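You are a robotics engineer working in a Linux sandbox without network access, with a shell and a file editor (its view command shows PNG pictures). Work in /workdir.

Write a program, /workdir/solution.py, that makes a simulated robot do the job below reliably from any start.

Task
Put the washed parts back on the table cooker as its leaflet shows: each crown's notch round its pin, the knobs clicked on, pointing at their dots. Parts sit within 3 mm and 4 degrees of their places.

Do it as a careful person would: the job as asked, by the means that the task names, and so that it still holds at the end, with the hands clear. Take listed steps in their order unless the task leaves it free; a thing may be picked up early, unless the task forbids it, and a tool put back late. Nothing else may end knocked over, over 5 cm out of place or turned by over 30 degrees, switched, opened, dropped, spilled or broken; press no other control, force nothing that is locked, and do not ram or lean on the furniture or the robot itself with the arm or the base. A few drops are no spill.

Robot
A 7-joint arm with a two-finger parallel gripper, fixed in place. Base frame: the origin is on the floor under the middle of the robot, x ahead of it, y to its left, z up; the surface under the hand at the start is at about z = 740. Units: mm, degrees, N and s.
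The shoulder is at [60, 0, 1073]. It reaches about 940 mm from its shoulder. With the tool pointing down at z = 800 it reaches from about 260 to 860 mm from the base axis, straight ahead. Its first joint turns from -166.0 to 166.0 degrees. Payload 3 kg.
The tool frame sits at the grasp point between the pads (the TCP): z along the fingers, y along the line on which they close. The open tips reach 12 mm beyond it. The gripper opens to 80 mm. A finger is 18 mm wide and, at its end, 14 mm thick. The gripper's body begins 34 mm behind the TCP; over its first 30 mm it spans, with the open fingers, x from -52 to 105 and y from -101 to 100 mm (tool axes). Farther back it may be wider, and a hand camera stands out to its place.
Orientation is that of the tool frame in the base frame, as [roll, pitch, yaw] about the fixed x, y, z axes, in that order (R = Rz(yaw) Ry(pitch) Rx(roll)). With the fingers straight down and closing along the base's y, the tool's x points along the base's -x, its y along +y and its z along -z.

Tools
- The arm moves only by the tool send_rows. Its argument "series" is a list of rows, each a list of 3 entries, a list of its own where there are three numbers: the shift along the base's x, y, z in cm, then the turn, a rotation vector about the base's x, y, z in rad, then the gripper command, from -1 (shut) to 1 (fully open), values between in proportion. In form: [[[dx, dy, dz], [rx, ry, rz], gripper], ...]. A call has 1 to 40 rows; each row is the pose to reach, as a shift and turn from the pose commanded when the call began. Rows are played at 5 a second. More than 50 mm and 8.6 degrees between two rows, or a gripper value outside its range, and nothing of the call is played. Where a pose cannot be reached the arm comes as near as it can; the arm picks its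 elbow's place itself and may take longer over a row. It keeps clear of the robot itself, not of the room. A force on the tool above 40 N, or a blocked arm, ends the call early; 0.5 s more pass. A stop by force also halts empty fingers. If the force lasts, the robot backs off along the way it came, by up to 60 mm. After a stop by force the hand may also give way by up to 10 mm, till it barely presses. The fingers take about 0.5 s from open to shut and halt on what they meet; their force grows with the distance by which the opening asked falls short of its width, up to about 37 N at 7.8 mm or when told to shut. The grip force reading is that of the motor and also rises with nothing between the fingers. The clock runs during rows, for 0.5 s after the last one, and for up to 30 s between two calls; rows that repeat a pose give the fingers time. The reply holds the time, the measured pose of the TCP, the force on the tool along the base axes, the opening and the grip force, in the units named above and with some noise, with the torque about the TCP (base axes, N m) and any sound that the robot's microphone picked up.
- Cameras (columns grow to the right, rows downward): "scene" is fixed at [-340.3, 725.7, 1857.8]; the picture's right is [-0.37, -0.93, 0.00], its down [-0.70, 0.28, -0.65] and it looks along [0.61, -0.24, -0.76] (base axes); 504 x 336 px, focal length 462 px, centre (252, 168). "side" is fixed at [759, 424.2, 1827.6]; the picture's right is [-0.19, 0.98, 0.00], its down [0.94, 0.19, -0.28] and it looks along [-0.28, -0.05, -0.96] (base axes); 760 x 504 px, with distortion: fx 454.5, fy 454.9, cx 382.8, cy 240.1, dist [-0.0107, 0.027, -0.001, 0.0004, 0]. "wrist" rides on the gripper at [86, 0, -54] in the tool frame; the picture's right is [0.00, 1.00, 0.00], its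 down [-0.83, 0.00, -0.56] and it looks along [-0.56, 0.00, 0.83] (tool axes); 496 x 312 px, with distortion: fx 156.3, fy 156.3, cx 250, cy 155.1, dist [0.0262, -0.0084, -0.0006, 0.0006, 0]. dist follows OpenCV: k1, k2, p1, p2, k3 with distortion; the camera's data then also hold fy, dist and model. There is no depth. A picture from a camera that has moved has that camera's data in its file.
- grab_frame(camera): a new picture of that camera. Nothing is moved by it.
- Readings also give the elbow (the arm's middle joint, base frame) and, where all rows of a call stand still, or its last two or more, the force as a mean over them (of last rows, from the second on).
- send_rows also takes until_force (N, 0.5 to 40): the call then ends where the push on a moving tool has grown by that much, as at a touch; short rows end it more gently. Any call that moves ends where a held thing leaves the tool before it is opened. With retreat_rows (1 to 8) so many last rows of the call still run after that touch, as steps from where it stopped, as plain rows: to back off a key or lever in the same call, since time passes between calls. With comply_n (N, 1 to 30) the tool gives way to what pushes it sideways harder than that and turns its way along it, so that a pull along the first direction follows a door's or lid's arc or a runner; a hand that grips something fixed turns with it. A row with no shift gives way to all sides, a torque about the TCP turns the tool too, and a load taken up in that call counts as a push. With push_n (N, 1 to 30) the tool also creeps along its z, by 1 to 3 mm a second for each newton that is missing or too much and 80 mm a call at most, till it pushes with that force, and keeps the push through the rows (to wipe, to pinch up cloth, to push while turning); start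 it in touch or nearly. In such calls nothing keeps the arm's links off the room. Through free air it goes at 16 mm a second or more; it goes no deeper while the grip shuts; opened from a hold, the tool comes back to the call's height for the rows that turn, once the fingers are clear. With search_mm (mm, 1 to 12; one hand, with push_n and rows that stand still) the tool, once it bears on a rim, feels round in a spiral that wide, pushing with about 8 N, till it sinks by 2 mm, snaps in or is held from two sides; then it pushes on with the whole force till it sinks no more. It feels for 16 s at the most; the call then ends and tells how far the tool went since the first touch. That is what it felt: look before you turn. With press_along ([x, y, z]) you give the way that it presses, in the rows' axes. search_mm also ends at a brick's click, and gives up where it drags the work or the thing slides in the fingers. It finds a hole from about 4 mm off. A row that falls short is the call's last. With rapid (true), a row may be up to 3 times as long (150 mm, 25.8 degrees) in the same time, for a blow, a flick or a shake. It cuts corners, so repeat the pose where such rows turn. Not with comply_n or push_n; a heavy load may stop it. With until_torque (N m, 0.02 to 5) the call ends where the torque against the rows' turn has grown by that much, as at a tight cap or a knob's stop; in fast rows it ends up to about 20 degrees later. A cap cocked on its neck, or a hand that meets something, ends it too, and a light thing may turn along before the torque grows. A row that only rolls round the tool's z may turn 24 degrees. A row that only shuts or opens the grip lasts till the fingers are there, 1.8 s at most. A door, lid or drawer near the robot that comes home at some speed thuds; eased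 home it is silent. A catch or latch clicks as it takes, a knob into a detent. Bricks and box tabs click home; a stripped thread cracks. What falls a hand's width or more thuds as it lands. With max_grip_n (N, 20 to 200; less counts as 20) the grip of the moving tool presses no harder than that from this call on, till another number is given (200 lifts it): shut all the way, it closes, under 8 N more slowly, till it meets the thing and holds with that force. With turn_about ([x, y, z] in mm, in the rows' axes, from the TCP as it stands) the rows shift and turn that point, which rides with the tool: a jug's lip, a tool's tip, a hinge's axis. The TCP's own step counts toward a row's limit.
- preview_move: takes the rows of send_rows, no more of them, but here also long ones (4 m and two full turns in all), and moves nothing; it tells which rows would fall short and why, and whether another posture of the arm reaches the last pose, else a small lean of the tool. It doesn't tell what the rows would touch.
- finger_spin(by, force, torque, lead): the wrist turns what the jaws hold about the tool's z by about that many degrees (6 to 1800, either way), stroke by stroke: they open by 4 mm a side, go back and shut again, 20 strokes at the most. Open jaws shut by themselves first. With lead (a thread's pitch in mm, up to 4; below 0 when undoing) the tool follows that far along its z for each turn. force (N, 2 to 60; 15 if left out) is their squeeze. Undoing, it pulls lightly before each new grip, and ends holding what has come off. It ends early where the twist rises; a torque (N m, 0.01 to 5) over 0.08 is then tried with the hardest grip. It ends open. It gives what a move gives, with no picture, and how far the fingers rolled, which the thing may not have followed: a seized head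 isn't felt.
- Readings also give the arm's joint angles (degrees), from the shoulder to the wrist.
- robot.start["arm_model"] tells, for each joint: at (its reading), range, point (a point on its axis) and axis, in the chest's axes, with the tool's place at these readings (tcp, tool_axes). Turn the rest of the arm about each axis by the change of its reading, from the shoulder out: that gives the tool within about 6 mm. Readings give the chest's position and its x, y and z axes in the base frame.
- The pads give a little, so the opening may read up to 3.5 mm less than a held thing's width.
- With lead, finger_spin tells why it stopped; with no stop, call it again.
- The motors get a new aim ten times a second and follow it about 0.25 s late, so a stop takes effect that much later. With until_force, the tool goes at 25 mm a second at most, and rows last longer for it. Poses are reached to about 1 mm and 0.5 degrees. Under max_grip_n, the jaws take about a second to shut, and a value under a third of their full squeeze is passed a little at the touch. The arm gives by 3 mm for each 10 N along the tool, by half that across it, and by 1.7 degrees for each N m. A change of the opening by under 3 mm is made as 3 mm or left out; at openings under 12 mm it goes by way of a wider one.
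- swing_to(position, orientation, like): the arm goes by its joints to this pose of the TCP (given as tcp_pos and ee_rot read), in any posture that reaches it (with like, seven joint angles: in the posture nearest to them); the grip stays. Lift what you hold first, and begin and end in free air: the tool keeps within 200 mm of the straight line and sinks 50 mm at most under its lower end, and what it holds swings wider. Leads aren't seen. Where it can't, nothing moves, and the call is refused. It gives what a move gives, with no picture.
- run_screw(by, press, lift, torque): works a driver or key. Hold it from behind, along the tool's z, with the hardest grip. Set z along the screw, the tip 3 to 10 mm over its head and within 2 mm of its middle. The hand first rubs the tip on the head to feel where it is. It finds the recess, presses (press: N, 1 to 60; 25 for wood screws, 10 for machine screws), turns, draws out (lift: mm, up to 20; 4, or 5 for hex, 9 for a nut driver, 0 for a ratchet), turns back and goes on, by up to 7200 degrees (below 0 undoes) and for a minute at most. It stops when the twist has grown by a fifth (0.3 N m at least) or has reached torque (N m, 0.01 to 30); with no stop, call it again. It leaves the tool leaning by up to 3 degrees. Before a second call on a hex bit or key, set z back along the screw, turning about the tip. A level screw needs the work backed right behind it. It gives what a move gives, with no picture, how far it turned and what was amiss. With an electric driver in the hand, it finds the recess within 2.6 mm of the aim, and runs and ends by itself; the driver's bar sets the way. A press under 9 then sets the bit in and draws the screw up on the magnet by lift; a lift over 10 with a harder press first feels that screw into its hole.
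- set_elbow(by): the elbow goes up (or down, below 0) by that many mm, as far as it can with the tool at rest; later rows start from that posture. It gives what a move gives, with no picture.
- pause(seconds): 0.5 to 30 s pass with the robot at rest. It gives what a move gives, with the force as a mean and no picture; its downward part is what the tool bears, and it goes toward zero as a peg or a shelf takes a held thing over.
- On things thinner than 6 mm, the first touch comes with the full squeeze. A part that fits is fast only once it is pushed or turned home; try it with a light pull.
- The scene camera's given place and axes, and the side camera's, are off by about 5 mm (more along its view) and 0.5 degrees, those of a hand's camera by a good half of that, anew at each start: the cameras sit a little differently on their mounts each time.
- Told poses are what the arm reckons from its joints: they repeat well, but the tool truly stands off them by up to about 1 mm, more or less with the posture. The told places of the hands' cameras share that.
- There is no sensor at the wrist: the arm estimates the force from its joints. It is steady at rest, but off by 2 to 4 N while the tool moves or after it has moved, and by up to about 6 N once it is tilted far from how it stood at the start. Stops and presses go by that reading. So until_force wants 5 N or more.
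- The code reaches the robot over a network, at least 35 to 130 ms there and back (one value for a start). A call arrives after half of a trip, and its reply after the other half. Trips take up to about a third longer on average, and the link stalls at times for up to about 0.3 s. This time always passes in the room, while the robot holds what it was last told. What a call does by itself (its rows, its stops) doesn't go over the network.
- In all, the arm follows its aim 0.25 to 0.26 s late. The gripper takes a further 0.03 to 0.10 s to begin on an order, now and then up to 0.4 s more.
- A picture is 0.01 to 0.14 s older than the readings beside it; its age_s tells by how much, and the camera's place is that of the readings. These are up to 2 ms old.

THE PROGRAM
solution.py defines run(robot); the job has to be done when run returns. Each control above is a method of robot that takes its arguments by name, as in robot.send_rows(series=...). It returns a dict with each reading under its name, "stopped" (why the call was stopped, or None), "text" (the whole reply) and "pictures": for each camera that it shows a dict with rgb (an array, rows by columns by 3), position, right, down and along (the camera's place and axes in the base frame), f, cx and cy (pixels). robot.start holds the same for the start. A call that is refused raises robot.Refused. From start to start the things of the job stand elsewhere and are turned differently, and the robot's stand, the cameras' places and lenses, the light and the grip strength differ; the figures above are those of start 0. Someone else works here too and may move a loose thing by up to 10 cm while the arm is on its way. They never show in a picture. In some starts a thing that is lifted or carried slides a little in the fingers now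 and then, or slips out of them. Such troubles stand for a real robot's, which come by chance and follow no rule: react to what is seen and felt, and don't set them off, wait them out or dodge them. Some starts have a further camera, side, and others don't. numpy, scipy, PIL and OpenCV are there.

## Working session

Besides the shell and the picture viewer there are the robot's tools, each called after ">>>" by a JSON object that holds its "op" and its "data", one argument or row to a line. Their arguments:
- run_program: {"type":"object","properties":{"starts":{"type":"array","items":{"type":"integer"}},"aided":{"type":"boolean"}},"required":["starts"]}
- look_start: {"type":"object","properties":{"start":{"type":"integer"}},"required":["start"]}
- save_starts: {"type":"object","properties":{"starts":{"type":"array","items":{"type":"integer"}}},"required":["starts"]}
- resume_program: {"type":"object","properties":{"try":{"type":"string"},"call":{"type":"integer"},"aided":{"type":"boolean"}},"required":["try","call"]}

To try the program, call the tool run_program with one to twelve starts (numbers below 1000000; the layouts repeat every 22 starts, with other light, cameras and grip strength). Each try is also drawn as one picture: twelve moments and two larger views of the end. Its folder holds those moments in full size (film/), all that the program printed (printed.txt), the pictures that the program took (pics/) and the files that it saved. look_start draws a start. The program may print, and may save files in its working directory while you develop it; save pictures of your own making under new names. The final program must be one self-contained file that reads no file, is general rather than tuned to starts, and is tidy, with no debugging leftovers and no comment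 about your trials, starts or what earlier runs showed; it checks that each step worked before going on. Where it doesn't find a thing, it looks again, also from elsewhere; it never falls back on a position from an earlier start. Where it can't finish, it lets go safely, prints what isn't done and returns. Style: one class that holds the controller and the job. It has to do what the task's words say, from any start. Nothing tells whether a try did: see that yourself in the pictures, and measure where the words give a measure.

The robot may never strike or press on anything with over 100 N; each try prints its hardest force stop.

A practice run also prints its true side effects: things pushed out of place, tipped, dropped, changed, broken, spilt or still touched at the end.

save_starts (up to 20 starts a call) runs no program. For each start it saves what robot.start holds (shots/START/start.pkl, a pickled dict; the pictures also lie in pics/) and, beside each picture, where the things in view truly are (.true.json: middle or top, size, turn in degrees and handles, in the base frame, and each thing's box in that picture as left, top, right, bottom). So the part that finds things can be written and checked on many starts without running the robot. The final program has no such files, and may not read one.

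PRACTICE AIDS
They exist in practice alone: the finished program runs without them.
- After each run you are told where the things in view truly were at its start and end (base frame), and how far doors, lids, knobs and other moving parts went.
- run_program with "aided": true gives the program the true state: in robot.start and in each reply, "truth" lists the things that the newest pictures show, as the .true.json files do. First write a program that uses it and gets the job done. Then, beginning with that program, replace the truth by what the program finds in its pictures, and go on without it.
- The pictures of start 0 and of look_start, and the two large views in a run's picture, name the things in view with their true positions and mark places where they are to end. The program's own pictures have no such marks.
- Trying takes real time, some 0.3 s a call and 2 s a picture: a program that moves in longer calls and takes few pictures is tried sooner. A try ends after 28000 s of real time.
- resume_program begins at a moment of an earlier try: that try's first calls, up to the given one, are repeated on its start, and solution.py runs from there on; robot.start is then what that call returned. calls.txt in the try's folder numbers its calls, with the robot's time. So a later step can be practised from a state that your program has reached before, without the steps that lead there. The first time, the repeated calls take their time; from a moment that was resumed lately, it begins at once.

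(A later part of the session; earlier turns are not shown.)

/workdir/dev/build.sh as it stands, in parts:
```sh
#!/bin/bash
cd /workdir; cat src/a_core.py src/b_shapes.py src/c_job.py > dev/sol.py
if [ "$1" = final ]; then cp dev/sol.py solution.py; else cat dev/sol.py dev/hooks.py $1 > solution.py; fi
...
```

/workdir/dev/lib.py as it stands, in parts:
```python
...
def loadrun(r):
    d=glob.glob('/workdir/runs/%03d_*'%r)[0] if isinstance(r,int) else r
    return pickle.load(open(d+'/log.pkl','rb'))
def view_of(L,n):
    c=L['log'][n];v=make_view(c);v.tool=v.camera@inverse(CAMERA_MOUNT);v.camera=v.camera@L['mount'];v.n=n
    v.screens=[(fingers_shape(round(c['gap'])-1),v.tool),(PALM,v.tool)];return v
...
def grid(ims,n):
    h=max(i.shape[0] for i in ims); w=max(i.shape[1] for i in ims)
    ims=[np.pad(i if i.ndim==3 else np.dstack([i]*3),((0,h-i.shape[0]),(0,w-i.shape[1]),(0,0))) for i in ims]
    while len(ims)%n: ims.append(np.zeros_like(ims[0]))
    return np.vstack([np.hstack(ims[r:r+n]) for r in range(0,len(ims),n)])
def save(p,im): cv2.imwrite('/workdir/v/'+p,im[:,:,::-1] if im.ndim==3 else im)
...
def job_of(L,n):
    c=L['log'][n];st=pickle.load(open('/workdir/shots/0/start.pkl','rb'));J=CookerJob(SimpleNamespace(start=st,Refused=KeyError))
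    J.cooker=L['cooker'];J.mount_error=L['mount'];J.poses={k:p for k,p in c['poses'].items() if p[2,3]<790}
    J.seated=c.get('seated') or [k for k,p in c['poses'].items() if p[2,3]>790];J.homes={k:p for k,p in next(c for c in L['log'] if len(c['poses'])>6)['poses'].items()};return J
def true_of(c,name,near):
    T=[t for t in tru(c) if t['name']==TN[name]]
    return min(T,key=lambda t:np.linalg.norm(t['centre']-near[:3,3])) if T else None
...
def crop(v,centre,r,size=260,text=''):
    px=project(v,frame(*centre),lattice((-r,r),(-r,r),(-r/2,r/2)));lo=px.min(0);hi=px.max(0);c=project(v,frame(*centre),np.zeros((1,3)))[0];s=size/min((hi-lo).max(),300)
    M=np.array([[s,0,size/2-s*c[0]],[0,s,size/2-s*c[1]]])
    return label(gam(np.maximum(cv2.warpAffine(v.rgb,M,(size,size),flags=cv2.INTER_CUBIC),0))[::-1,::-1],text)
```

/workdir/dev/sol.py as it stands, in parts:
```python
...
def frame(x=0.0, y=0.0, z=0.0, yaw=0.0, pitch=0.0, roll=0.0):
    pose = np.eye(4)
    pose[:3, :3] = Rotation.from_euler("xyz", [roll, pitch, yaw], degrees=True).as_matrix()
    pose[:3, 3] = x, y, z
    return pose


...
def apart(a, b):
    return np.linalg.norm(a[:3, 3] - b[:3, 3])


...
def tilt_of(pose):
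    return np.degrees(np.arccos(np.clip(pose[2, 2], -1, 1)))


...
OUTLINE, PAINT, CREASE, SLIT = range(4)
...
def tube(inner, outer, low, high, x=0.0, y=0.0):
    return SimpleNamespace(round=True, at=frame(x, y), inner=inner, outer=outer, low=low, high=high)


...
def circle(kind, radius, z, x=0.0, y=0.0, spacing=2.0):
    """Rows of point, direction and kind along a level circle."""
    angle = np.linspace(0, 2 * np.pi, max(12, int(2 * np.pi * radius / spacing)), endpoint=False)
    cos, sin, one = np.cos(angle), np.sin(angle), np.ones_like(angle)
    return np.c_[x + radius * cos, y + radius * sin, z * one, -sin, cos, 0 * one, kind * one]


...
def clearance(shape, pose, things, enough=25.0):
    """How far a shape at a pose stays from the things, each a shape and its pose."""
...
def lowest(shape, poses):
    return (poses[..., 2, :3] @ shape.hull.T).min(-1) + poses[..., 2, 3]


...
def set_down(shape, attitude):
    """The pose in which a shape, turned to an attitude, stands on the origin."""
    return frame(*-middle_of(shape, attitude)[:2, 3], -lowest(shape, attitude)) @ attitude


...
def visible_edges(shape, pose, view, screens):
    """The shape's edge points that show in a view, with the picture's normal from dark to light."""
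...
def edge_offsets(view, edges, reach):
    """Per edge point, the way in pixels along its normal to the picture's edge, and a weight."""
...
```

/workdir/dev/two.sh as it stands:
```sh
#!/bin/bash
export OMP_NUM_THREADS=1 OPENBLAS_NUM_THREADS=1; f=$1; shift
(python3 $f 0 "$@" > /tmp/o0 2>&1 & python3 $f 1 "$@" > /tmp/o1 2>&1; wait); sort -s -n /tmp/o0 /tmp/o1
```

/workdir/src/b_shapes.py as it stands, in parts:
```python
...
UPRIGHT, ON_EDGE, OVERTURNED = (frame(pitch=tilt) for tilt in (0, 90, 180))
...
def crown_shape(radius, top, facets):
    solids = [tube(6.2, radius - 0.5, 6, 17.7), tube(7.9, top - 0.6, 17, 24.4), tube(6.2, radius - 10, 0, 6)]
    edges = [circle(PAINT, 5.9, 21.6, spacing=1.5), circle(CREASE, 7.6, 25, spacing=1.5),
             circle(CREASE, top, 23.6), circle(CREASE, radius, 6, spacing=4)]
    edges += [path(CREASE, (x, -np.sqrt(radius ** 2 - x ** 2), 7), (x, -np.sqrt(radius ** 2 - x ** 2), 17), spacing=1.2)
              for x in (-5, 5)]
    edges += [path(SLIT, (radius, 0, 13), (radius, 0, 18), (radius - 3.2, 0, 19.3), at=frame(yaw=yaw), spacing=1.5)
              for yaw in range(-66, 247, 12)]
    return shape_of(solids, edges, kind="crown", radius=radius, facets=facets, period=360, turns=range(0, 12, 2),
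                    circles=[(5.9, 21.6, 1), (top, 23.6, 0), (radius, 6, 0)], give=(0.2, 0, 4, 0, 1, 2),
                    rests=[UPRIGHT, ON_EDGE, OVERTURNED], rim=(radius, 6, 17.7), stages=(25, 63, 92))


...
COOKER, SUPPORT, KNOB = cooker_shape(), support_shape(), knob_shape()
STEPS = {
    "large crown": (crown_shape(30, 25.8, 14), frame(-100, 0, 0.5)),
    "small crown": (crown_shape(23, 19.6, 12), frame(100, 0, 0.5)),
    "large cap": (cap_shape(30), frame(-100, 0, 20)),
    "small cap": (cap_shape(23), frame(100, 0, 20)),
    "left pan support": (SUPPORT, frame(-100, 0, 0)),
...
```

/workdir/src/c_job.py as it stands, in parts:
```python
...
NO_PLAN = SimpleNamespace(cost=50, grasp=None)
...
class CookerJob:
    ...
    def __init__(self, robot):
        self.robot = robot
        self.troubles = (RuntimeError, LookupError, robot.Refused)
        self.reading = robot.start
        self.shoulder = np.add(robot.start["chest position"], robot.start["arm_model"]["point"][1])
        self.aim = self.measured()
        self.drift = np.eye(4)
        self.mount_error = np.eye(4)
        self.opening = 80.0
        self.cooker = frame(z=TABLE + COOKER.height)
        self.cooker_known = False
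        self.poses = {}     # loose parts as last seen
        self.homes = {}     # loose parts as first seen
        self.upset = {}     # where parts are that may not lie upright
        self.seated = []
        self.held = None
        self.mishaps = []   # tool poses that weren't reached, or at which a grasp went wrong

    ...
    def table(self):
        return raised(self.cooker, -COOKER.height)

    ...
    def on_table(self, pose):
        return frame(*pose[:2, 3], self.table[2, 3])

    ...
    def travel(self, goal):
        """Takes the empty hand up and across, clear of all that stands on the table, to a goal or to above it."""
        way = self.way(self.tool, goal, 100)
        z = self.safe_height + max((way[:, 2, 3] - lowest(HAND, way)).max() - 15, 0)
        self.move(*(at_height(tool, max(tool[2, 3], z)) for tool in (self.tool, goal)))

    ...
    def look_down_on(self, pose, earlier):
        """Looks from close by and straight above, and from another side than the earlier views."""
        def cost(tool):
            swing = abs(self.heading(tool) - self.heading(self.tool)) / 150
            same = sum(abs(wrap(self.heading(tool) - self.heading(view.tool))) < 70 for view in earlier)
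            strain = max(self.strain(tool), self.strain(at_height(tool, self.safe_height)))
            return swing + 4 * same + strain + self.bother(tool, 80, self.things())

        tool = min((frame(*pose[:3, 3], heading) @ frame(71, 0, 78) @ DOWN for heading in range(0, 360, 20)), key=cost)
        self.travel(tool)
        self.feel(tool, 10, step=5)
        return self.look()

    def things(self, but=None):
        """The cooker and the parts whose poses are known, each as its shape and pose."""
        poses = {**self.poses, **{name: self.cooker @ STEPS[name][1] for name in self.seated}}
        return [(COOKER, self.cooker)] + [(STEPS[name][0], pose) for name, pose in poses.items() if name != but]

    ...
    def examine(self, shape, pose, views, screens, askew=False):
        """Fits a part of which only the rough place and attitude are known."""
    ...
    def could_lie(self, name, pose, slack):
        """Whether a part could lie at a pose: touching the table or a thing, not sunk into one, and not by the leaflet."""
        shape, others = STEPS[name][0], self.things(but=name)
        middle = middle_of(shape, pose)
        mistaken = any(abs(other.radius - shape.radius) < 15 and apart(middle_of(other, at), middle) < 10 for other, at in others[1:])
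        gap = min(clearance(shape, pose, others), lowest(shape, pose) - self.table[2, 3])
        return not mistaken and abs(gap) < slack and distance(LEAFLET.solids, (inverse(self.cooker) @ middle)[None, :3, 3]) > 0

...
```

```bash
cd /workdir; cat > dev/dbg.py <<'E'
exec(open('/workdir/dev/lib.py').read())
ims=[]
for r,lo,hi,name in(('030_start49',100,137,'large crown'),('030_start49',340,378,'small crown'),('030_start49',530,564,'small crown'),('030_start49',460,494,'small crown'),('030_start44',110,147,'large crown'),('030_start44',200,231,'large crown')):
    L=loadrun('runs/'+r);ns=[k for k,c in enumerate(L['log']) if lo<c['t']<hi][-3:]
    for k in ns:
        t=true_of(L['log'][k],name,frame(600,0,800))
        if t: ims.append(crop(view_of(L,k),t['centre'],32,220,'%s %d tilt %d'%(r[-2:],k,t['tilt'])))
save('a.png',grid(ims,6))
E
python3 dev/dbg.py; grep -B22 '563  located' runs/030_start49/trace.txt | cut -c1-120
```

```text
  477   examine crown 23 [51, 52, 53] [ 571.3 -424.5  735.4] 5.6 ASKEW tilt 15 0.29
  493   examine crown 23 [54, 55, 56] [ 678.7 -328.9  802.7] 2.9  0.21
  493   examine crown 23 [54, 55, 56] [ 670.6 -339.2  825.2] 32.1  tilt 90 0.51
  493   examine crown 23 [54, 55, 56] [ 689.  -330.5  827.1] -153.4  tilt 180 0.20
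  493   examine crown 23 [54, 55, 56] [ 670.8 -339.2  825.2] 44.9 ASKEW tilt 89 0.52
  493   examine crown 23 [54, 55, 56] [ 688.6 -330.5  818.6] 60.7 ASKEW tilt 65 0.34
  493  located [ 681.  -332.7  825.1] yaw 32 tilt 90 [('small burner crown', [681.0, -334.0, 825.0], -59.0, 90)]
  493   misfit [150.9  22.   90.  121.7]
  493  plan 3.9 head 122 -> 120 lean 20 45 z 14 w 46 strain 0.0 0.0 stoop 0.0 0.0 out 0.0 clear [25. 15. 25.  6.]  cpu 1
  518   grip 0 45.2 29.7
  518   fit pick crown [57] [-0.   0.4 -0.1 -4.   0.  -0. ] 0.32
  523   play 8 12 z 822.8 want 812.0 gap 45.2   in row 9: TOUCH
  541   examine crown 23 [58, 59, 60] [ 663.7 -319.6  802.7] 1.1  0.56
  541   examine crown 23 [58, 59, 60] [ 664.6 -327.7  825.2] 92.0  tilt 90 0.34
  541   examine crown 23 [58, 59, 60] [ 663.6 -319.7  827.1] 0.0  tilt 180 0.56
  541   examine crown 23 [58, 59, 60] [ 663.3 -320.4  804.1] 1.1 ASKEW tilt 3 0.58
  541   examine crown 23 [58, 59, 60] [ 667.5 -321.6  827.4] -25.0 ASKEW tilt 157 0.59
  563   examine crown 23 [61, 62, 63] [ 663.8 -319.4  802.7] 5.4  0.57
  563   examine crown 23 [61, 62, 63] [ 661.6 -327.6  825.2] 79.4  tilt 90 0.30
  563   examine crown 23 [61, 62, 63] [ 663.9 -320.   827.1] 90.0  tilt 180 0.60
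  563   examine crown 23 [61, 62, 63] [ 660.7 -322.3  825.5] 150.2 ASKEW tilt 166 0.49
  563   examine crown 23 [61, 62, 63] [ 665.  -320.9  802.4] -3.6 ASKEW tilt 4 0.61
  563  located [ 663.8 -319.9  814.9] yaw 90 tilt 180 [('small burner crown', [664.0, -321.0, 814.0], -46.0, 0)]
```

View /workdir/v/a.png

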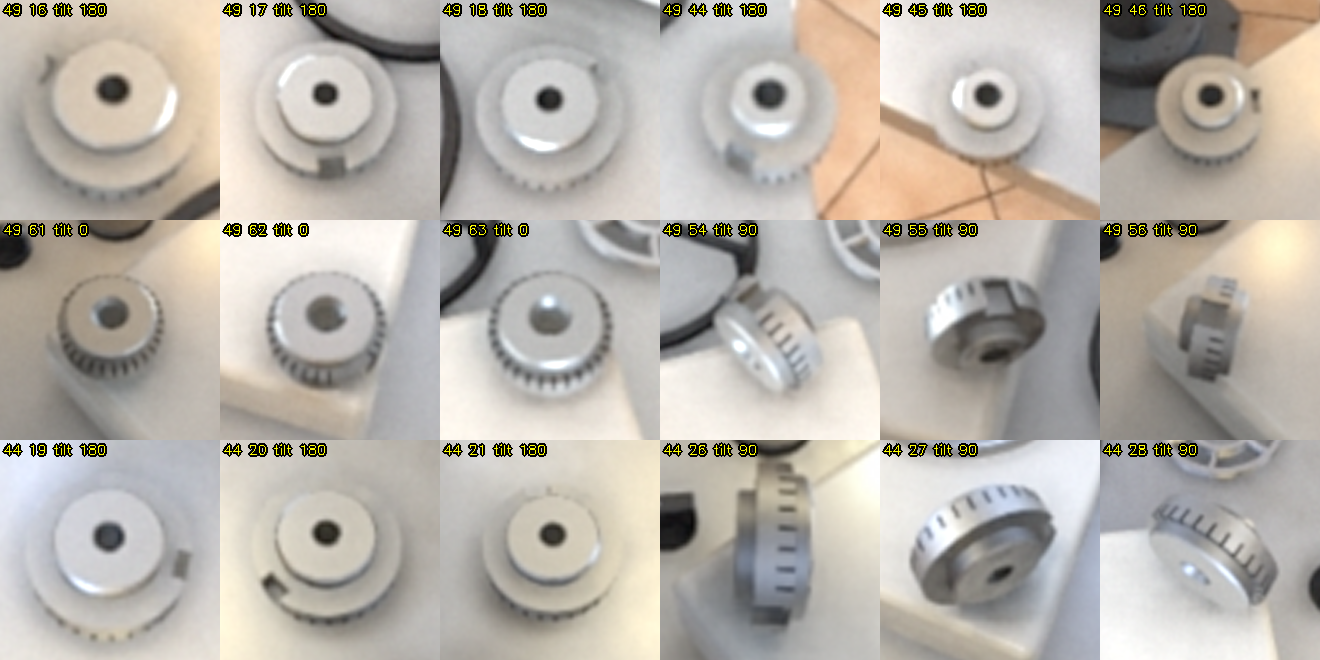

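```bash
cd /workdir; python3 - <<'E'
p='src/b_shapes.py';s=open(p).read()
s=s.replace("tube(6.2, radius - 10, 0, 6)]","tube(0, radius - 10, 0, 6)]")
s=s.replace('''             circle(CREASE, top, 23.6), circle(CREASE, radius, 6, spacing=4)]
''','''             circle(CREASE, top, 23.6), circle(CREASE, radius, 6, spacing=4),
             circle(CREASE, radius - 10, 0), circle(PAINT, 5.2, 0, spacing=0.7) * (1, -1, 1, 1, -1, 1, 1)]
''')
open(p,'w').write(s)
p='src/c_job.py';s=open(p).read()
s=s.replace('''        gap = min(clearance(shape, pose, others), lowest(shape, pose) - self.table[2, 3])
''','''        mistaken |= tilt_of(pose) > 90 and any(apart(self.table @ frame(x), self.on_table(middle)) < 12 for x in COOKER.burners)
        gap = min(clearance(shape, pose, others), lowest(shape, pose) - self.table[2, 3])
''')
s=s.replace('''key=cost)
        self.travel(tool)
''','''key=cost)
        if cost(tool) > NO_PLAN.cost:
            raise LookupError("a spot can't be looked at from above")
        self.travel(tool)
''')
open(p,'w').write(s)
E
dev/build.sh; cat > dev/dbg.py <<'E'
exec(open('/workdir/dev/lib.py').read())
half=int(sys.argv[1])
for r in sorted(glob.glob('runs/028*')+glob.glob('runs/029*')+glob.glob('runs/030*')+glob.glob('runs/026*'))[half::2]:
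    L=loadrun(r);G=L['log'];seen=set()
    for f in L['fits']:
        ns=tuple(f['views'])
        if f['kind']!='crown' or len(ns)!=3 or ns in seen or 'rummage' not in G[ns[0]]['by']: continue
        seen.add(ns);name=G[ns[0]]['name'];shape=STEPS[name][0]
        t=true_of(G[ns[1]],name,f['pose'])
        if not t or np.linalg.norm(np.array(G[ns[1]]['position'])-t['centre'])>200 or t['tilt'] not in(0,180): continue
        J=job_of(L,ns[0]);V=[view_of(L,n) for n in ns];out=[]
        for rest in(UPRIGHT,OVERTURNED):
            p=frame(*t['centre'][:2],(J.table if t['centre'][2]<790 else J.cooker)[2,3])@set_down(shape,rest)
            out.append(J.examine(shape,p,V,J.things(but=name)))
        p=out[t['tilt']>90][0];e=visible_edges(shape,p,V[0],[]);off,w=edge_offsets(V[0],e,2.5);m=(e.kinds==PAINT)
        print(t['tilt'],r[5:],ns,name,'up %.2f over %.2f'%(out[0][1],out[1][1]),'paint off %.2f'%np.median(off[m]),flush=True)
E
dev/two.sh dev/dbg.py
```

```text
1461 solution.py
0 026_start102 (15, 16, 17) large crown up 0.65 over 0.18 paint off 0.23
0 029_start30 (36, 37, 38) large crown up 0.66 over 0.21 paint off 0.30
0 029_start30 (68, 69, 70) small crown up 0.57 over 0.27 paint off 0.51
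0 030_start49 (61, 62, 63) small crown up 0.57 over 0.27 paint off 0.11
0 028_start26 (86, 87, 88) large crown up 0.56 over 0.22 paint off 0.30
0 030_start57 (33, 34, 35) large crown up 0.54 over 0.19 paint off 0.11
0 030_start57 (40, 41, 42) large crown up 0.53 over 0.20 paint off -0.04
180 028_start0 (37, 38, 39) large crown up 0.27 over 0.61 paint off 0.30
180 028_start0 (48, 49, 50) large crown up 0.28 over 0.62 paint off 0.25
180 029_start30 (22, 23, 24) large crown up 0.30 over 0.59 paint off 0.12
180 030_start49 (74, 75, 76) small crown up 0.27 over 0.45 paint off 0.28
180 030_start49 (84, 85, 86) small crown up 0.28 over 0.44 paint off 0.34
180 030_start49 (87, 88, 89) small crown up 0.27 over 0.48 paint off -0.02
180 030_start49 (93, 94, 95) small crown up 0.16 over 0.46 paint off -0.13
180 030_start49 (96, 97, 98) small crown up 0.29 over 0.50 paint off 0.09
180 030_start49 (99, 100, 101) small crown up 0.18 over 0.43 paint off -0.20
180 030_start49 (105, 106, 107) small crown up 0.18 over 0.43 paint off -0.25
180 030_start49 (108, 109, 110) small crown up 0.17 over 0.46 paint off 0.42
180 030_start49 (111, 112, 113) small crown up 0.31 over 0.58 paint off 0.20
180 028_start26 (30, 31, 32) large crown up 0.29 over 0.55 paint off 0.32
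```

```bash
cd /workdir; ls; wc -l src/*.py; cat dev/build.sh; ls runs | tail -5
```

```text
dev
pics
runs
shots
solution.py
src
src_v1
src_v2
start0
v
  412 src/a_core.py
  226 src/b_shapes.py
  744 src/c_job.py
 1382 total
#!/bin/bash
cd /workdir; cat src/a_core.py src/b_shapes.py src/c_job.py > dev/sol.py
if [ "$1" = final ]; then cp dev/sol.py solution.py; else cat dev/sol.py dev/hooks.py $1 > solution.py; fi
python3 -c "import solution" && wc -l solution.py
029_start35
029_start44
030_start44
030_start49
030_start57
```

```bash
cd /workdir; cat src/a_core.py
```

```text
"""Puts the washed parts back on the table cooker, in the order of its leaflet.

Things are found by their round edges and measured by laying models of their edges on the hand
camera's pictures. Poses are 4 x 4 matrices in the base frame, in mm and degrees.
"""
from contextlib import suppress
from functools import lru_cache
from itertools import product
from types import SimpleNamespace

import cv2
import numpy as np
from scipy.ndimage import maximum_filter, shift
from scipy.spatial import ConvexHull
from scipy.spatial.transform import Rotation

# ---------------------------------------------------------------- poses

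UP = np.array([0.0, 0.0, 1.0])
inverse = np.linalg.inv


def frame(x=0.0, y=0.0, z=0.0, yaw=0.0, pitch=0.0, roll=0.0):
    pose = np.eye(4)
    pose[:3, :3] = Rotation.from_euler("xyz", [roll, pitch, yaw], degrees=True).as_matrix()
    pose[:3, 3] = x, y, z
    return pose


def twist(step):
    """The pose given by a shift and a rotation vector."""
    pose = np.eye(4)
    pose[:3, :3] = cv2.Rodrigues(np.radians(step[3:6]))[0]
    pose[:3, 3] = step[:3]
    return pose


def untwist(pose):
    return np.r_[pose[:3, 3], Rotation.from_matrix(pose[:3, :3]).as_rotvec(degrees=True)]


def carry(pose, points):
    return points @ pose[:3, :3].T + pose[:3, 3]


def raised(pose, by):
    return frame(z=by) @ pose


def at_height(pose, z):
    return raised(pose, z - pose[2, 3])


def withdrawn(tool, by):
    """A tool pose moved as nearly upwards as the plane of its pads allows."""
    return frame(*by * unit(UP - tool[2, 1] * tool[:3, 1])) @ tool


def apart(a, b):
    return np.linalg.norm(a[:3, 3] - b[:3, 3])


def unit(vectors):
    return vectors / (np.linalg.norm(vectors, axis=-1, keepdims=True) + 1e-9)


def dot(a, b):
    return (a * b).sum(-1, keepdims=True)


def wrap(angle, period=360.0):
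    return (angle + period / 2) % period - period / 2


def yaw_of(pose):
    return np.degrees(np.arctan2(pose[..., 1, 0] - pose[..., 0, 1], pose[..., 0, 0] + pose[..., 1, 1]))


def tilt_of(pose):
    return np.degrees(np.arccos(np.clip(pose[2, 2], -1, 1)))


# ---------------------------------------------------------------- solids and their edges

OUTLINE, PAINT, CREASE, SLIT = range(4)
"""Edge kinds: a dark thing's outline, paint that is dark on the left, any step, a fine dark line."""


def tube(inner, outer, low, high, x=0.0, y=0.0):
    return SimpleNamespace(round=True, at=frame(x, y), inner=inner, outer=outer, low=low, high=high)


def block(xs, ys, zs, yaw=0.0):
    return SimpleNamespace(round=False, at=frame(yaw=yaw), box=np.array([xs, ys, zs], float).T)


def circle(kind, radius, z, x=0.0, y=0.0, spacing=2.0):
    """Rows of point, direction and kind along a level circle."""
    angle = np.linspace(0, 2 * np.pi, max(12, int(2 * np.pi * radius / spacing)), endpoint=False)
    cos, sin, one = np.cos(angle), np.sin(angle), np.ones_like(angle)
    return np.c_[x + radius * cos, y + radius * sin, z * one, -sin, cos, 0 * one, kind * one]


def path(kind, *corners, at=np.eye(4), spacing=2.0):
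    """Rows of point, direction and kind along straight stretches from corner to corner."""
    corners, rows = carry(at, np.array(corners, float)), []
    for a, b in zip(corners, corners[1:]):
        count = max(1, int(np.linalg.norm(b - a) / spacing))
        rows += [np.r_[a + (b - a) * (k + 0.5) / count, unit(b - a), kind] for k in range(count)]
    return np.array(rows)


def outlines(solids, spacing=2.0):
    edges = []
    for s in solids:
        if s.round:
            edges += [circle(OUTLINE, r, z, *s.at[:2, 3], spacing)
                      for r in (s.inner, s.outer) if r for z in (s.low, s.high)]
            continue
        (x0, y0, z0), (x1, y1, z1) = s.box
        lap = [(x0, y0), (x1, y0), (x1, y1), (x0, y1), (x0, y0)]
        edges += [path(OUTLINE, *[(*c, z) for c in lap], at=s.at, spacing=spacing) for z in (z0, z1)]
        edges += [path(OUTLINE, (*c, z0), (*c, z1), at=s.at, spacing=spacing) for c in lap[1:]]
    return edges


def blocked(solids, eye, points, reach=1.0, margin=0.0):
    """Which rays from the eye meet a solid within `reach` times the way to their point."""
    hit = np.zeros(len(points), bool)
    for s in solids:
        origin = (eye - s.at[:3, 3]) @ s.at[:3, :3]
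        way = (points - eye) @ s.at[:3, :3]
        way[np.abs(way) < 1e-9] = 1e-9
        if s.round:
            ends = (np.array([[s.low - margin], [s.high + margin]]) - origin[2]) / way[:, 2]
            near, far = np.maximum(ends.min(0), 0), np.minimum(ends.max(0), reach)
            closest = np.clip(-(way[:, :2] @ origin[:2]) / (way[:, :2] ** 2).sum(1), near, far)
            r = np.linalg.norm(origin[:2] + np.array([closest, near, far])[..., None] * way[:, :2], axis=2)
            hit |= (near < far) & (r[0] < s.outer + margin) & (r[1:].max(0) > s.inner - margin)
        else:
            ends = (s.box + [[-margin], [margin]] - origin)[:, None] / way
            hit |= np.maximum(ends.min(0).max(1), 0) < np.minimum(ends.max(0).min(1), reach)
    return hit


def distance(solids, points):
    """The least distance from the points to the solids; below zero where one is inside."""
    least = np.inf
    for s in solids if len(points) else ():
        p = (points - s.at[:3, 3]) @ s.at[:3, :3]
        if s.round:
            r = np.hypot(p[:, 0], p[:, 1])
            beyond = np.c_[np.maximum(r - s.outer, (s.inner or -np.inf) - r),
                           np.maximum(p[:, 2] - s.high, s.low - p[:, 2])]
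        else:
            beyond = np.maximum(p - s.box[1], s.box[0] - p)
        least = min(least, (np.linalg.norm(np.maximum(beyond, 0), axis=1) + np.minimum(beyond.max(1), 0)).min())
    return least


def clearance(shape, pose, things, enough=25.0):
    """How far a shape at a pose stays from the things, each a shape and its pose."""
    least = enough
    for other, other_pose in things:
        between = inverse(other_pose) @ pose
        for a, b, carrier in ((shape, other, between), (other, shape, inverse(between))):
            points = carry(carrier, a.wire)
            near = np.all((points > b.bounds[0] - enough) & (points < b.bounds[1] + enough), axis=1)
            least = min(least, distance(b.solids, points[near]))
    return least


def lowest(shape, poses):
    return (poses[..., 2, :3] @ shape.hull.T).min(-1) + poses[..., 2, 3]


def middle_of(shape, pose):
    return frame(*carry(pose, shape.bounds.mean(0)))


def spun(shape, pose, **angles):
    """A pose turned about the shape's middle, round the base frame's axes."""
    middle = middle_of(shape, pose)
    return middle @ frame(**angles) @ inverse(middle) @ pose


def set_down(shape, attitude):
    """The pose in which a shape, turned to an attitude, stands on the origin."""
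    return frame(*-middle_of(shape, attitude)[:2, 3], -lowest(shape, attitude)) @ attitude


# ---------------------------------------------------------------- pictures


def make_view(picture):
    """A picture with its lens, its camera's pose and its brightness gradient."""
    rgb = np.asarray(picture["rgb"], np.float32)
    grey = cv2.GaussianBlur(rgb.mean(2), (0, 0), 0.6)
    level = cv2.GaussianBlur(grey, (0, 0), 8) + 30
    slope = np.dstack([cv2.Scharr(grey, cv2.CV_32F, *d) / (32 * level) for d in ((1, 0), (0, 1))])
    camera = np.eye(4)
    camera[:3, :3] = Rotation.from_matrix(np.array([picture[k] for k in ("right", "down", "along")]).T).as_matrix()
    camera[:3, 3] = picture["position"]
    return SimpleNamespace(
        rgb=rgb, grey=grey, slope=slope, camera=camera, screens=[],
        grain=max(0.012, 2.5 * np.percentile(np.linalg.norm(slope, axis=2), 30)),
        focal=np.array([picture["f"], picture.get("fy", picture["f"])]),
        centre=np.array([picture["cx"], picture["cy"]]), dist=picture.get("dist", np.zeros(5)))


def project(view, pose, points):
    """The pixels of points given in the frame `pose`; what is behind the camera lands far outside."""
    points = carry(inverse(view.camera) @ pose, points)
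    flat = np.clip(points[..., :2] / np.maximum(points[..., 2:], 1e-3), -2.5, 2.5)
    x, y = flat[..., 0], flat[..., 1]
    k1, k2, p1, p2, k3 = view.dist
    r2 = np.minimum(x * x + y * y, 4.0)
    bulge = 1 + r2 * (k1 + r2 * (k2 + r2 * k3))
    bent = np.stack([x * bulge + 2 * p1 * x * y + p2 * (r2 + 2 * x * x),
                     y * bulge + 2 * p2 * x * y + p1 * (r2 + 2 * y * y)], -1)
    return bent * view.focal + view.centre


def inside(view, pixels, border=3):
    return np.all((pixels > border) & (pixels < np.array(view.grey.shape[::-1]) - 1 - border), -1)


def sample(image, pixels):
    return cv2.remap(image, pixels.astype(np.float32), None, cv2.INTER_LINEAR)


def visible_edges(shape, pose, view, screens):
    """The shape's edge points that show in a view, with the picture's normal from dark to light."""
    eye = (inverse(pose) @ view.camera)[:3, 3]
    points, ways, kinds = shape.edges[:, :3], shape.edges[:, 3:6], shape.edges[:, 6]
    left = np.cross(ways, unit(points - eye))
    keep = (np.linalg.norm(left, axis=1) > 0.3) & inside(view, project(view, pose, points))
    keep &= (kinds != SLIT) | (np.linalg.norm(eye) < 180)
    points, ways, kinds, left = points[keep], ways[keep], kinds[keep], unit(left[keep])
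    on_left = blocked(shape.solids, eye, points + 0.15 * left, 9.0)
    on_right = blocked(shape.solids, eye, points - 0.15 * left, 9.0)
    keep = np.where(kinds == OUTLINE, on_left != on_right, ~blocked(shape.solids, eye, points, 1.0, -0.3))
    for screen, screen_pose in view.screens + screens:
        back = inverse(screen_pose)
        keep &= ~blocked(screen.solids, (back @ view.camera)[:3, 3], carry(back @ pose, points), 1.0, 0.7)
    side = np.where((kinds == OUTLINE) & on_right, -1.0, 1.0)[keep]
    points, ways = points[keep], ways[keep]
    pixels = project(view, pose, points)
    along = unit(project(view, pose, points + 0.1 * ways) - pixels)
    return SimpleNamespace(points=points, kinds=kinds[keep], pixels=pixels,
                           normals=along[:, ::-1] * [-1, 1] * side[:, None])


def edge_strength(view, edges, pixels):
    """The slope across and along each edge point at each of its candidate pixels, in grains."""
    if not len(pixels):
        return np.zeros((2, *pixels.shape[:2]))
    normals, kinds = edges.normals[:, None], edges.kinds[:, None]
    slope = sample(view.slope, pixels)
    across = slope[..., 0] * normals[..., 0] + slope[..., 1] * normals[..., 1]
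    along = slope[..., 0] * normals[..., 1] - slope[..., 1] * normals[..., 0]
    strength = np.where(kinds == CREASE, np.abs(across), across)
    slits = edges.kinds == SLIT
    if slits.any():
        n = normals[slits]
        rise, fall = ((sample(view.slope, pixels[slits] + s * n) * s * n).sum(-1) for s in (1, -1))
        strength[slits] = (rise + fall) / 2 - np.abs(rise - fall) / 4
    return strength / view.grain, np.abs(along) / view.grain


def belief(strength):
    """From 0 to 1: how surely a slope of so many grains is an edge."""
    return np.maximum(strength, 0) ** 2 / (strength ** 2 + 1.5)


def edge_offsets(view, edges, reach):
    """Per edge point, the way in pixels along its normal to the picture's edge, and a weight."""
    steps = np.arange(-reach - 0.5, reach + 0.6, 0.5)
    strength, askew = edge_strength(view, edges, edges.pixels[:, None] + steps[:, None] * edges.normals[:, None])
    middle = strength[:, 1:-1]
    peak = (middle >= strength[:, :-2]) & (middle > strength[:, 2:])
    clear = np.maximum(middle - askew[:, 1:-1], 0) * peak
    best = np.argmax(np.sqrt(clear) * np.exp(-0.7 * (steps[1:-1] / reach) ** 2), axis=1)
    rows = np.arange(len(best))
    before, at, after = strength[rows[:, None], np.clip(best[:, None] + [-1, 1, 3], 0, len(steps) - 1)].T
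    between = np.clip(0.5 * (before - after) / np.minimum(before - 2 * at + after, -1e-6), -0.5, 0.5)
    return steps[best + 1] + between, belief(clear[rows, best])


def align(shape, views, screens, poses_for, spread, reaches=(5, 3.5, 2.5, 1.5, 1.5)):
    """Finds the unknowns that lay a shape's edges on those in the views.

    `poses_for(unknowns)` gives the shape's pose for each view, and `spread` tells how far each
    unknown may be from zero. Returns the unknowns and each edge point's agreement from 0 to 1.
    """
    spread = np.maximum(spread, 1e-3)
    x = np.zeros(len(spread))

    def misses(unknowns):
        return np.concatenate([((project(view, pose, e.points) - e.pixels) * e.normals).sum(1) - offsets
                               for view, pose, e, (offsets, _) in zip(views, poses_for(unknowns), seen, found)])

    for reach in reaches:
        seen = [visible_edges(shape, pose, view, screens) for view, pose in zip(views, poses_for(x))]
        found = [edge_offsets(view, edges, reach) for view, edges in zip(views, seen)]
        trust = np.concatenate([weights for _, weights in found])
        miss = misses(x)
        rate = np.array([(misses(x + 0.01 * d) - miss) / 0.01 for d in np.eye(len(x))]).T
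        step = np.zeros(len(x))
        for width in reach * np.array([0.8, 0.6, 0.45, 0.3, 0.3]):
            weighted = rate.T * trust / (1 + ((miss + rate @ step) / width) ** 2) ** 2
            step = -np.linalg.solve(weighted @ rate + np.diag(spread ** -2), weighted @ miss + x / spread ** 2)
        x = x + step
    return x, trust * np.exp(-((miss + rate @ step) / 0.9) ** 2)


def best_match(shape, poses, shifts, views, screens):
    """Of all the poses, each moved by each of the shifts, the one whose edges show best."""
    totals, counts = np.zeros((len(poses), len(shifts))), np.zeros((len(poses), 1))
    for k, pose in enumerate(poses):
        for view in views:
            edges = visible_edges(shape, pose, view, screens)
            pixels = project(view, pose, edges.points[:, None] + shifts @ pose[:3, :3])
            strength, askew = edge_strength(view, edges, pixels)
            totals[k] += belief(strength - askew).sum(0)
            counts[k] += len(pixels)
    merit = totals - 0.5 * counts * (totals / np.maximum(counts, 1)).max()
    k, j = np.unravel_index(merit.argmax(), merit.shape)
    return frame(*shifts[j]) @ poses[k]


def lattice(xs=(0,), ys=(0,), zs=(0,)):
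    return np.stack(np.meshgrid(xs, ys, zs), -1).reshape(-1, 3)


def circle_votes(view, area, span, cell, circles):
    """Over a level area: how well circles (radius, height, which side is dark) show round each spot."""
    xs, ys = np.meshgrid(*(np.arange(-half, half + cell, cell) for half in span))
    votes = np.zeros(xs.shape)
    for z in {z for _, z, _ in circles}:
        pixels = project(view, area, np.dstack([xs, ys, np.full(xs.shape, z)])).astype(np.float32)
        slope = sample(view.slope, pixels)
        way = np.arctan2(*((slope * np.gradient(pixels, axis=axis)).sum(-1) for axis in (0, 1)))
        sure = (belief(np.linalg.norm(slope, axis=2) / view.grain) * inside(view, pixels)).astype(np.float32)
        for radius, _, dark in (c for c in circles if c[1] == z):
            steps = cell * np.arange(-int(radius / cell) - 1, int(radius / cell) + 2)
            spoke = steps + 1j * steps[:, None]
            rim = np.maximum(1 - np.abs(np.abs(spoke) - radius) / cell, 0)
            for turns, share in ((1, 0.5 * dark), (2, 0.5)) if dark else ((2, 1.0),):
                for wave in (np.cos, np.sin):
                    votes += cv2.filter2D(sure * wave(turns * way), -1, share * rim * wave(turns * np.angle(spoke)) / rim.sum(),
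                                          borderType=cv2.BORDER_CONSTANT)
    return votes / len(circles)


def peaks(votes, span, cell, count):
    """The strongest spots of a map of votes, each as its row and column and its x and y."""
    rows, columns = np.nonzero(votes == maximum_filter(votes, int(30 / cell) | 1))
    best = np.argsort(-votes[rows, columns])[:count]
    return [((r, c), c * cell - span[0], r * cell - span[1]) for r, c in zip(rows[best], columns[best])]


def edge_distances(view):
    """Each pixel's distance from the nearest edge across each of 16 directions: any, then one that brightens that way."""
    size, way = np.linalg.norm(view.slope, axis=2), unit(view.slope)
    pixels = np.dstack(np.meshgrid(*map(np.arange, size.shape[::-1])))
    ridge = (size > 1.5 * view.grain) & (size >= np.maximum(sample(size, pixels + way), sample(size, pixels - way)))
    distances = [cv2.distanceTransform(np.uint8(~ridge | (way @ (np.cos(angle), np.sin(angle)) < 0.9)), cv2.DIST_L2, 3)
                 for angle in np.arange(16) * np.pi / 8]
    return np.r_[np.minimum(distances, np.roll(distances, 8, 0)), distances]


def circle_search(views, circles, spots, heights):
    """Poses over the spots, at any tilt and between two heights, in which the circles show; the best come first.

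    A pose for each spot is improved by random steps, while the edges that count have to lie ever nearer.
    """
    chance, distances = np.random.default_rng(0), [edge_distances(view) for view in views]
    radii, levels, dark = np.array(circles).T[..., None]
    angles = np.radians(np.arange(0, 360, 30) + 11 * np.arange(len(circles))[:, None])
    hoops = np.dstack(np.broadcast_arrays(radii * np.cos(angles), radii * np.sin(angles), levels))

    def merit(steps):
        turns = Rotation.from_rotvec(steps[:, 3:], degrees=True).as_matrix()
        points, total = hoops @ turns.transpose(0, 2, 1)[:, None] + steps[:, None, None, :3], 0
        for view, nearness in zip(views, maps):
            pixels = project(view, np.eye(4), points)
            normals = (np.roll(pixels, 1, 2) - np.roll(pixels, -1, 2))[..., ::-1] * (1, -1)
            normals *= np.sign(dot(normals, pixels - np.roll(pixels, 6, 2))) * np.sign(dark + 0.5)[..., None]
            ways = np.rint(np.arctan2(normals[..., 1], normals[..., 0]) * 8 / np.pi).astype(int) % 16 + 16 * (dark != 0)
            seen = inside(view, pixels)
            columns, rows = np.moveaxis(np.rint(pixels * seen[..., None]).astype(int), -1, 0)
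            total += np.where(seen, nearness[ways, rows, columns], 0.1).mean((1, 2))
        return total

    def drawn():
        places = chance.uniform((-6, -6, heights[0]), (6, 6, heights[1]), spots.shape) + spots * (1, 1, 0)
        return np.c_[places, chance.normal(size=spots.shape) * (28, 28, 0)]

    def nudged():
        return steps + chance.normal(size=steps.shape) * width * (0.8, 0.8, 1, 2, 2, 0)

    steps = drawn()
    for width, propose, tries in ((4, drawn, 240), (4, nudged, 60), (2.8, nudged, 60), (1.6, nudged, 100)):
        maps = [np.array([near - 0.7 * cv2.blur(near, (25, 25)) for near in np.exp(-(each / width) ** 2)]) for each in distances]
        best = merit(steps)
        for _ in range(tries):
            tried = propose()
            value = merit(tried)
            steps, best = np.where((value > best)[:, None], tried, steps), np.maximum(value, best)
        steps = steps[np.argsort(-best)[:400]]
    return [twist(step) for k, step in enumerate(steps) if np.all(np.linalg.norm(steps[:k, :3] - step[:3], axis=1) > 12)]
```

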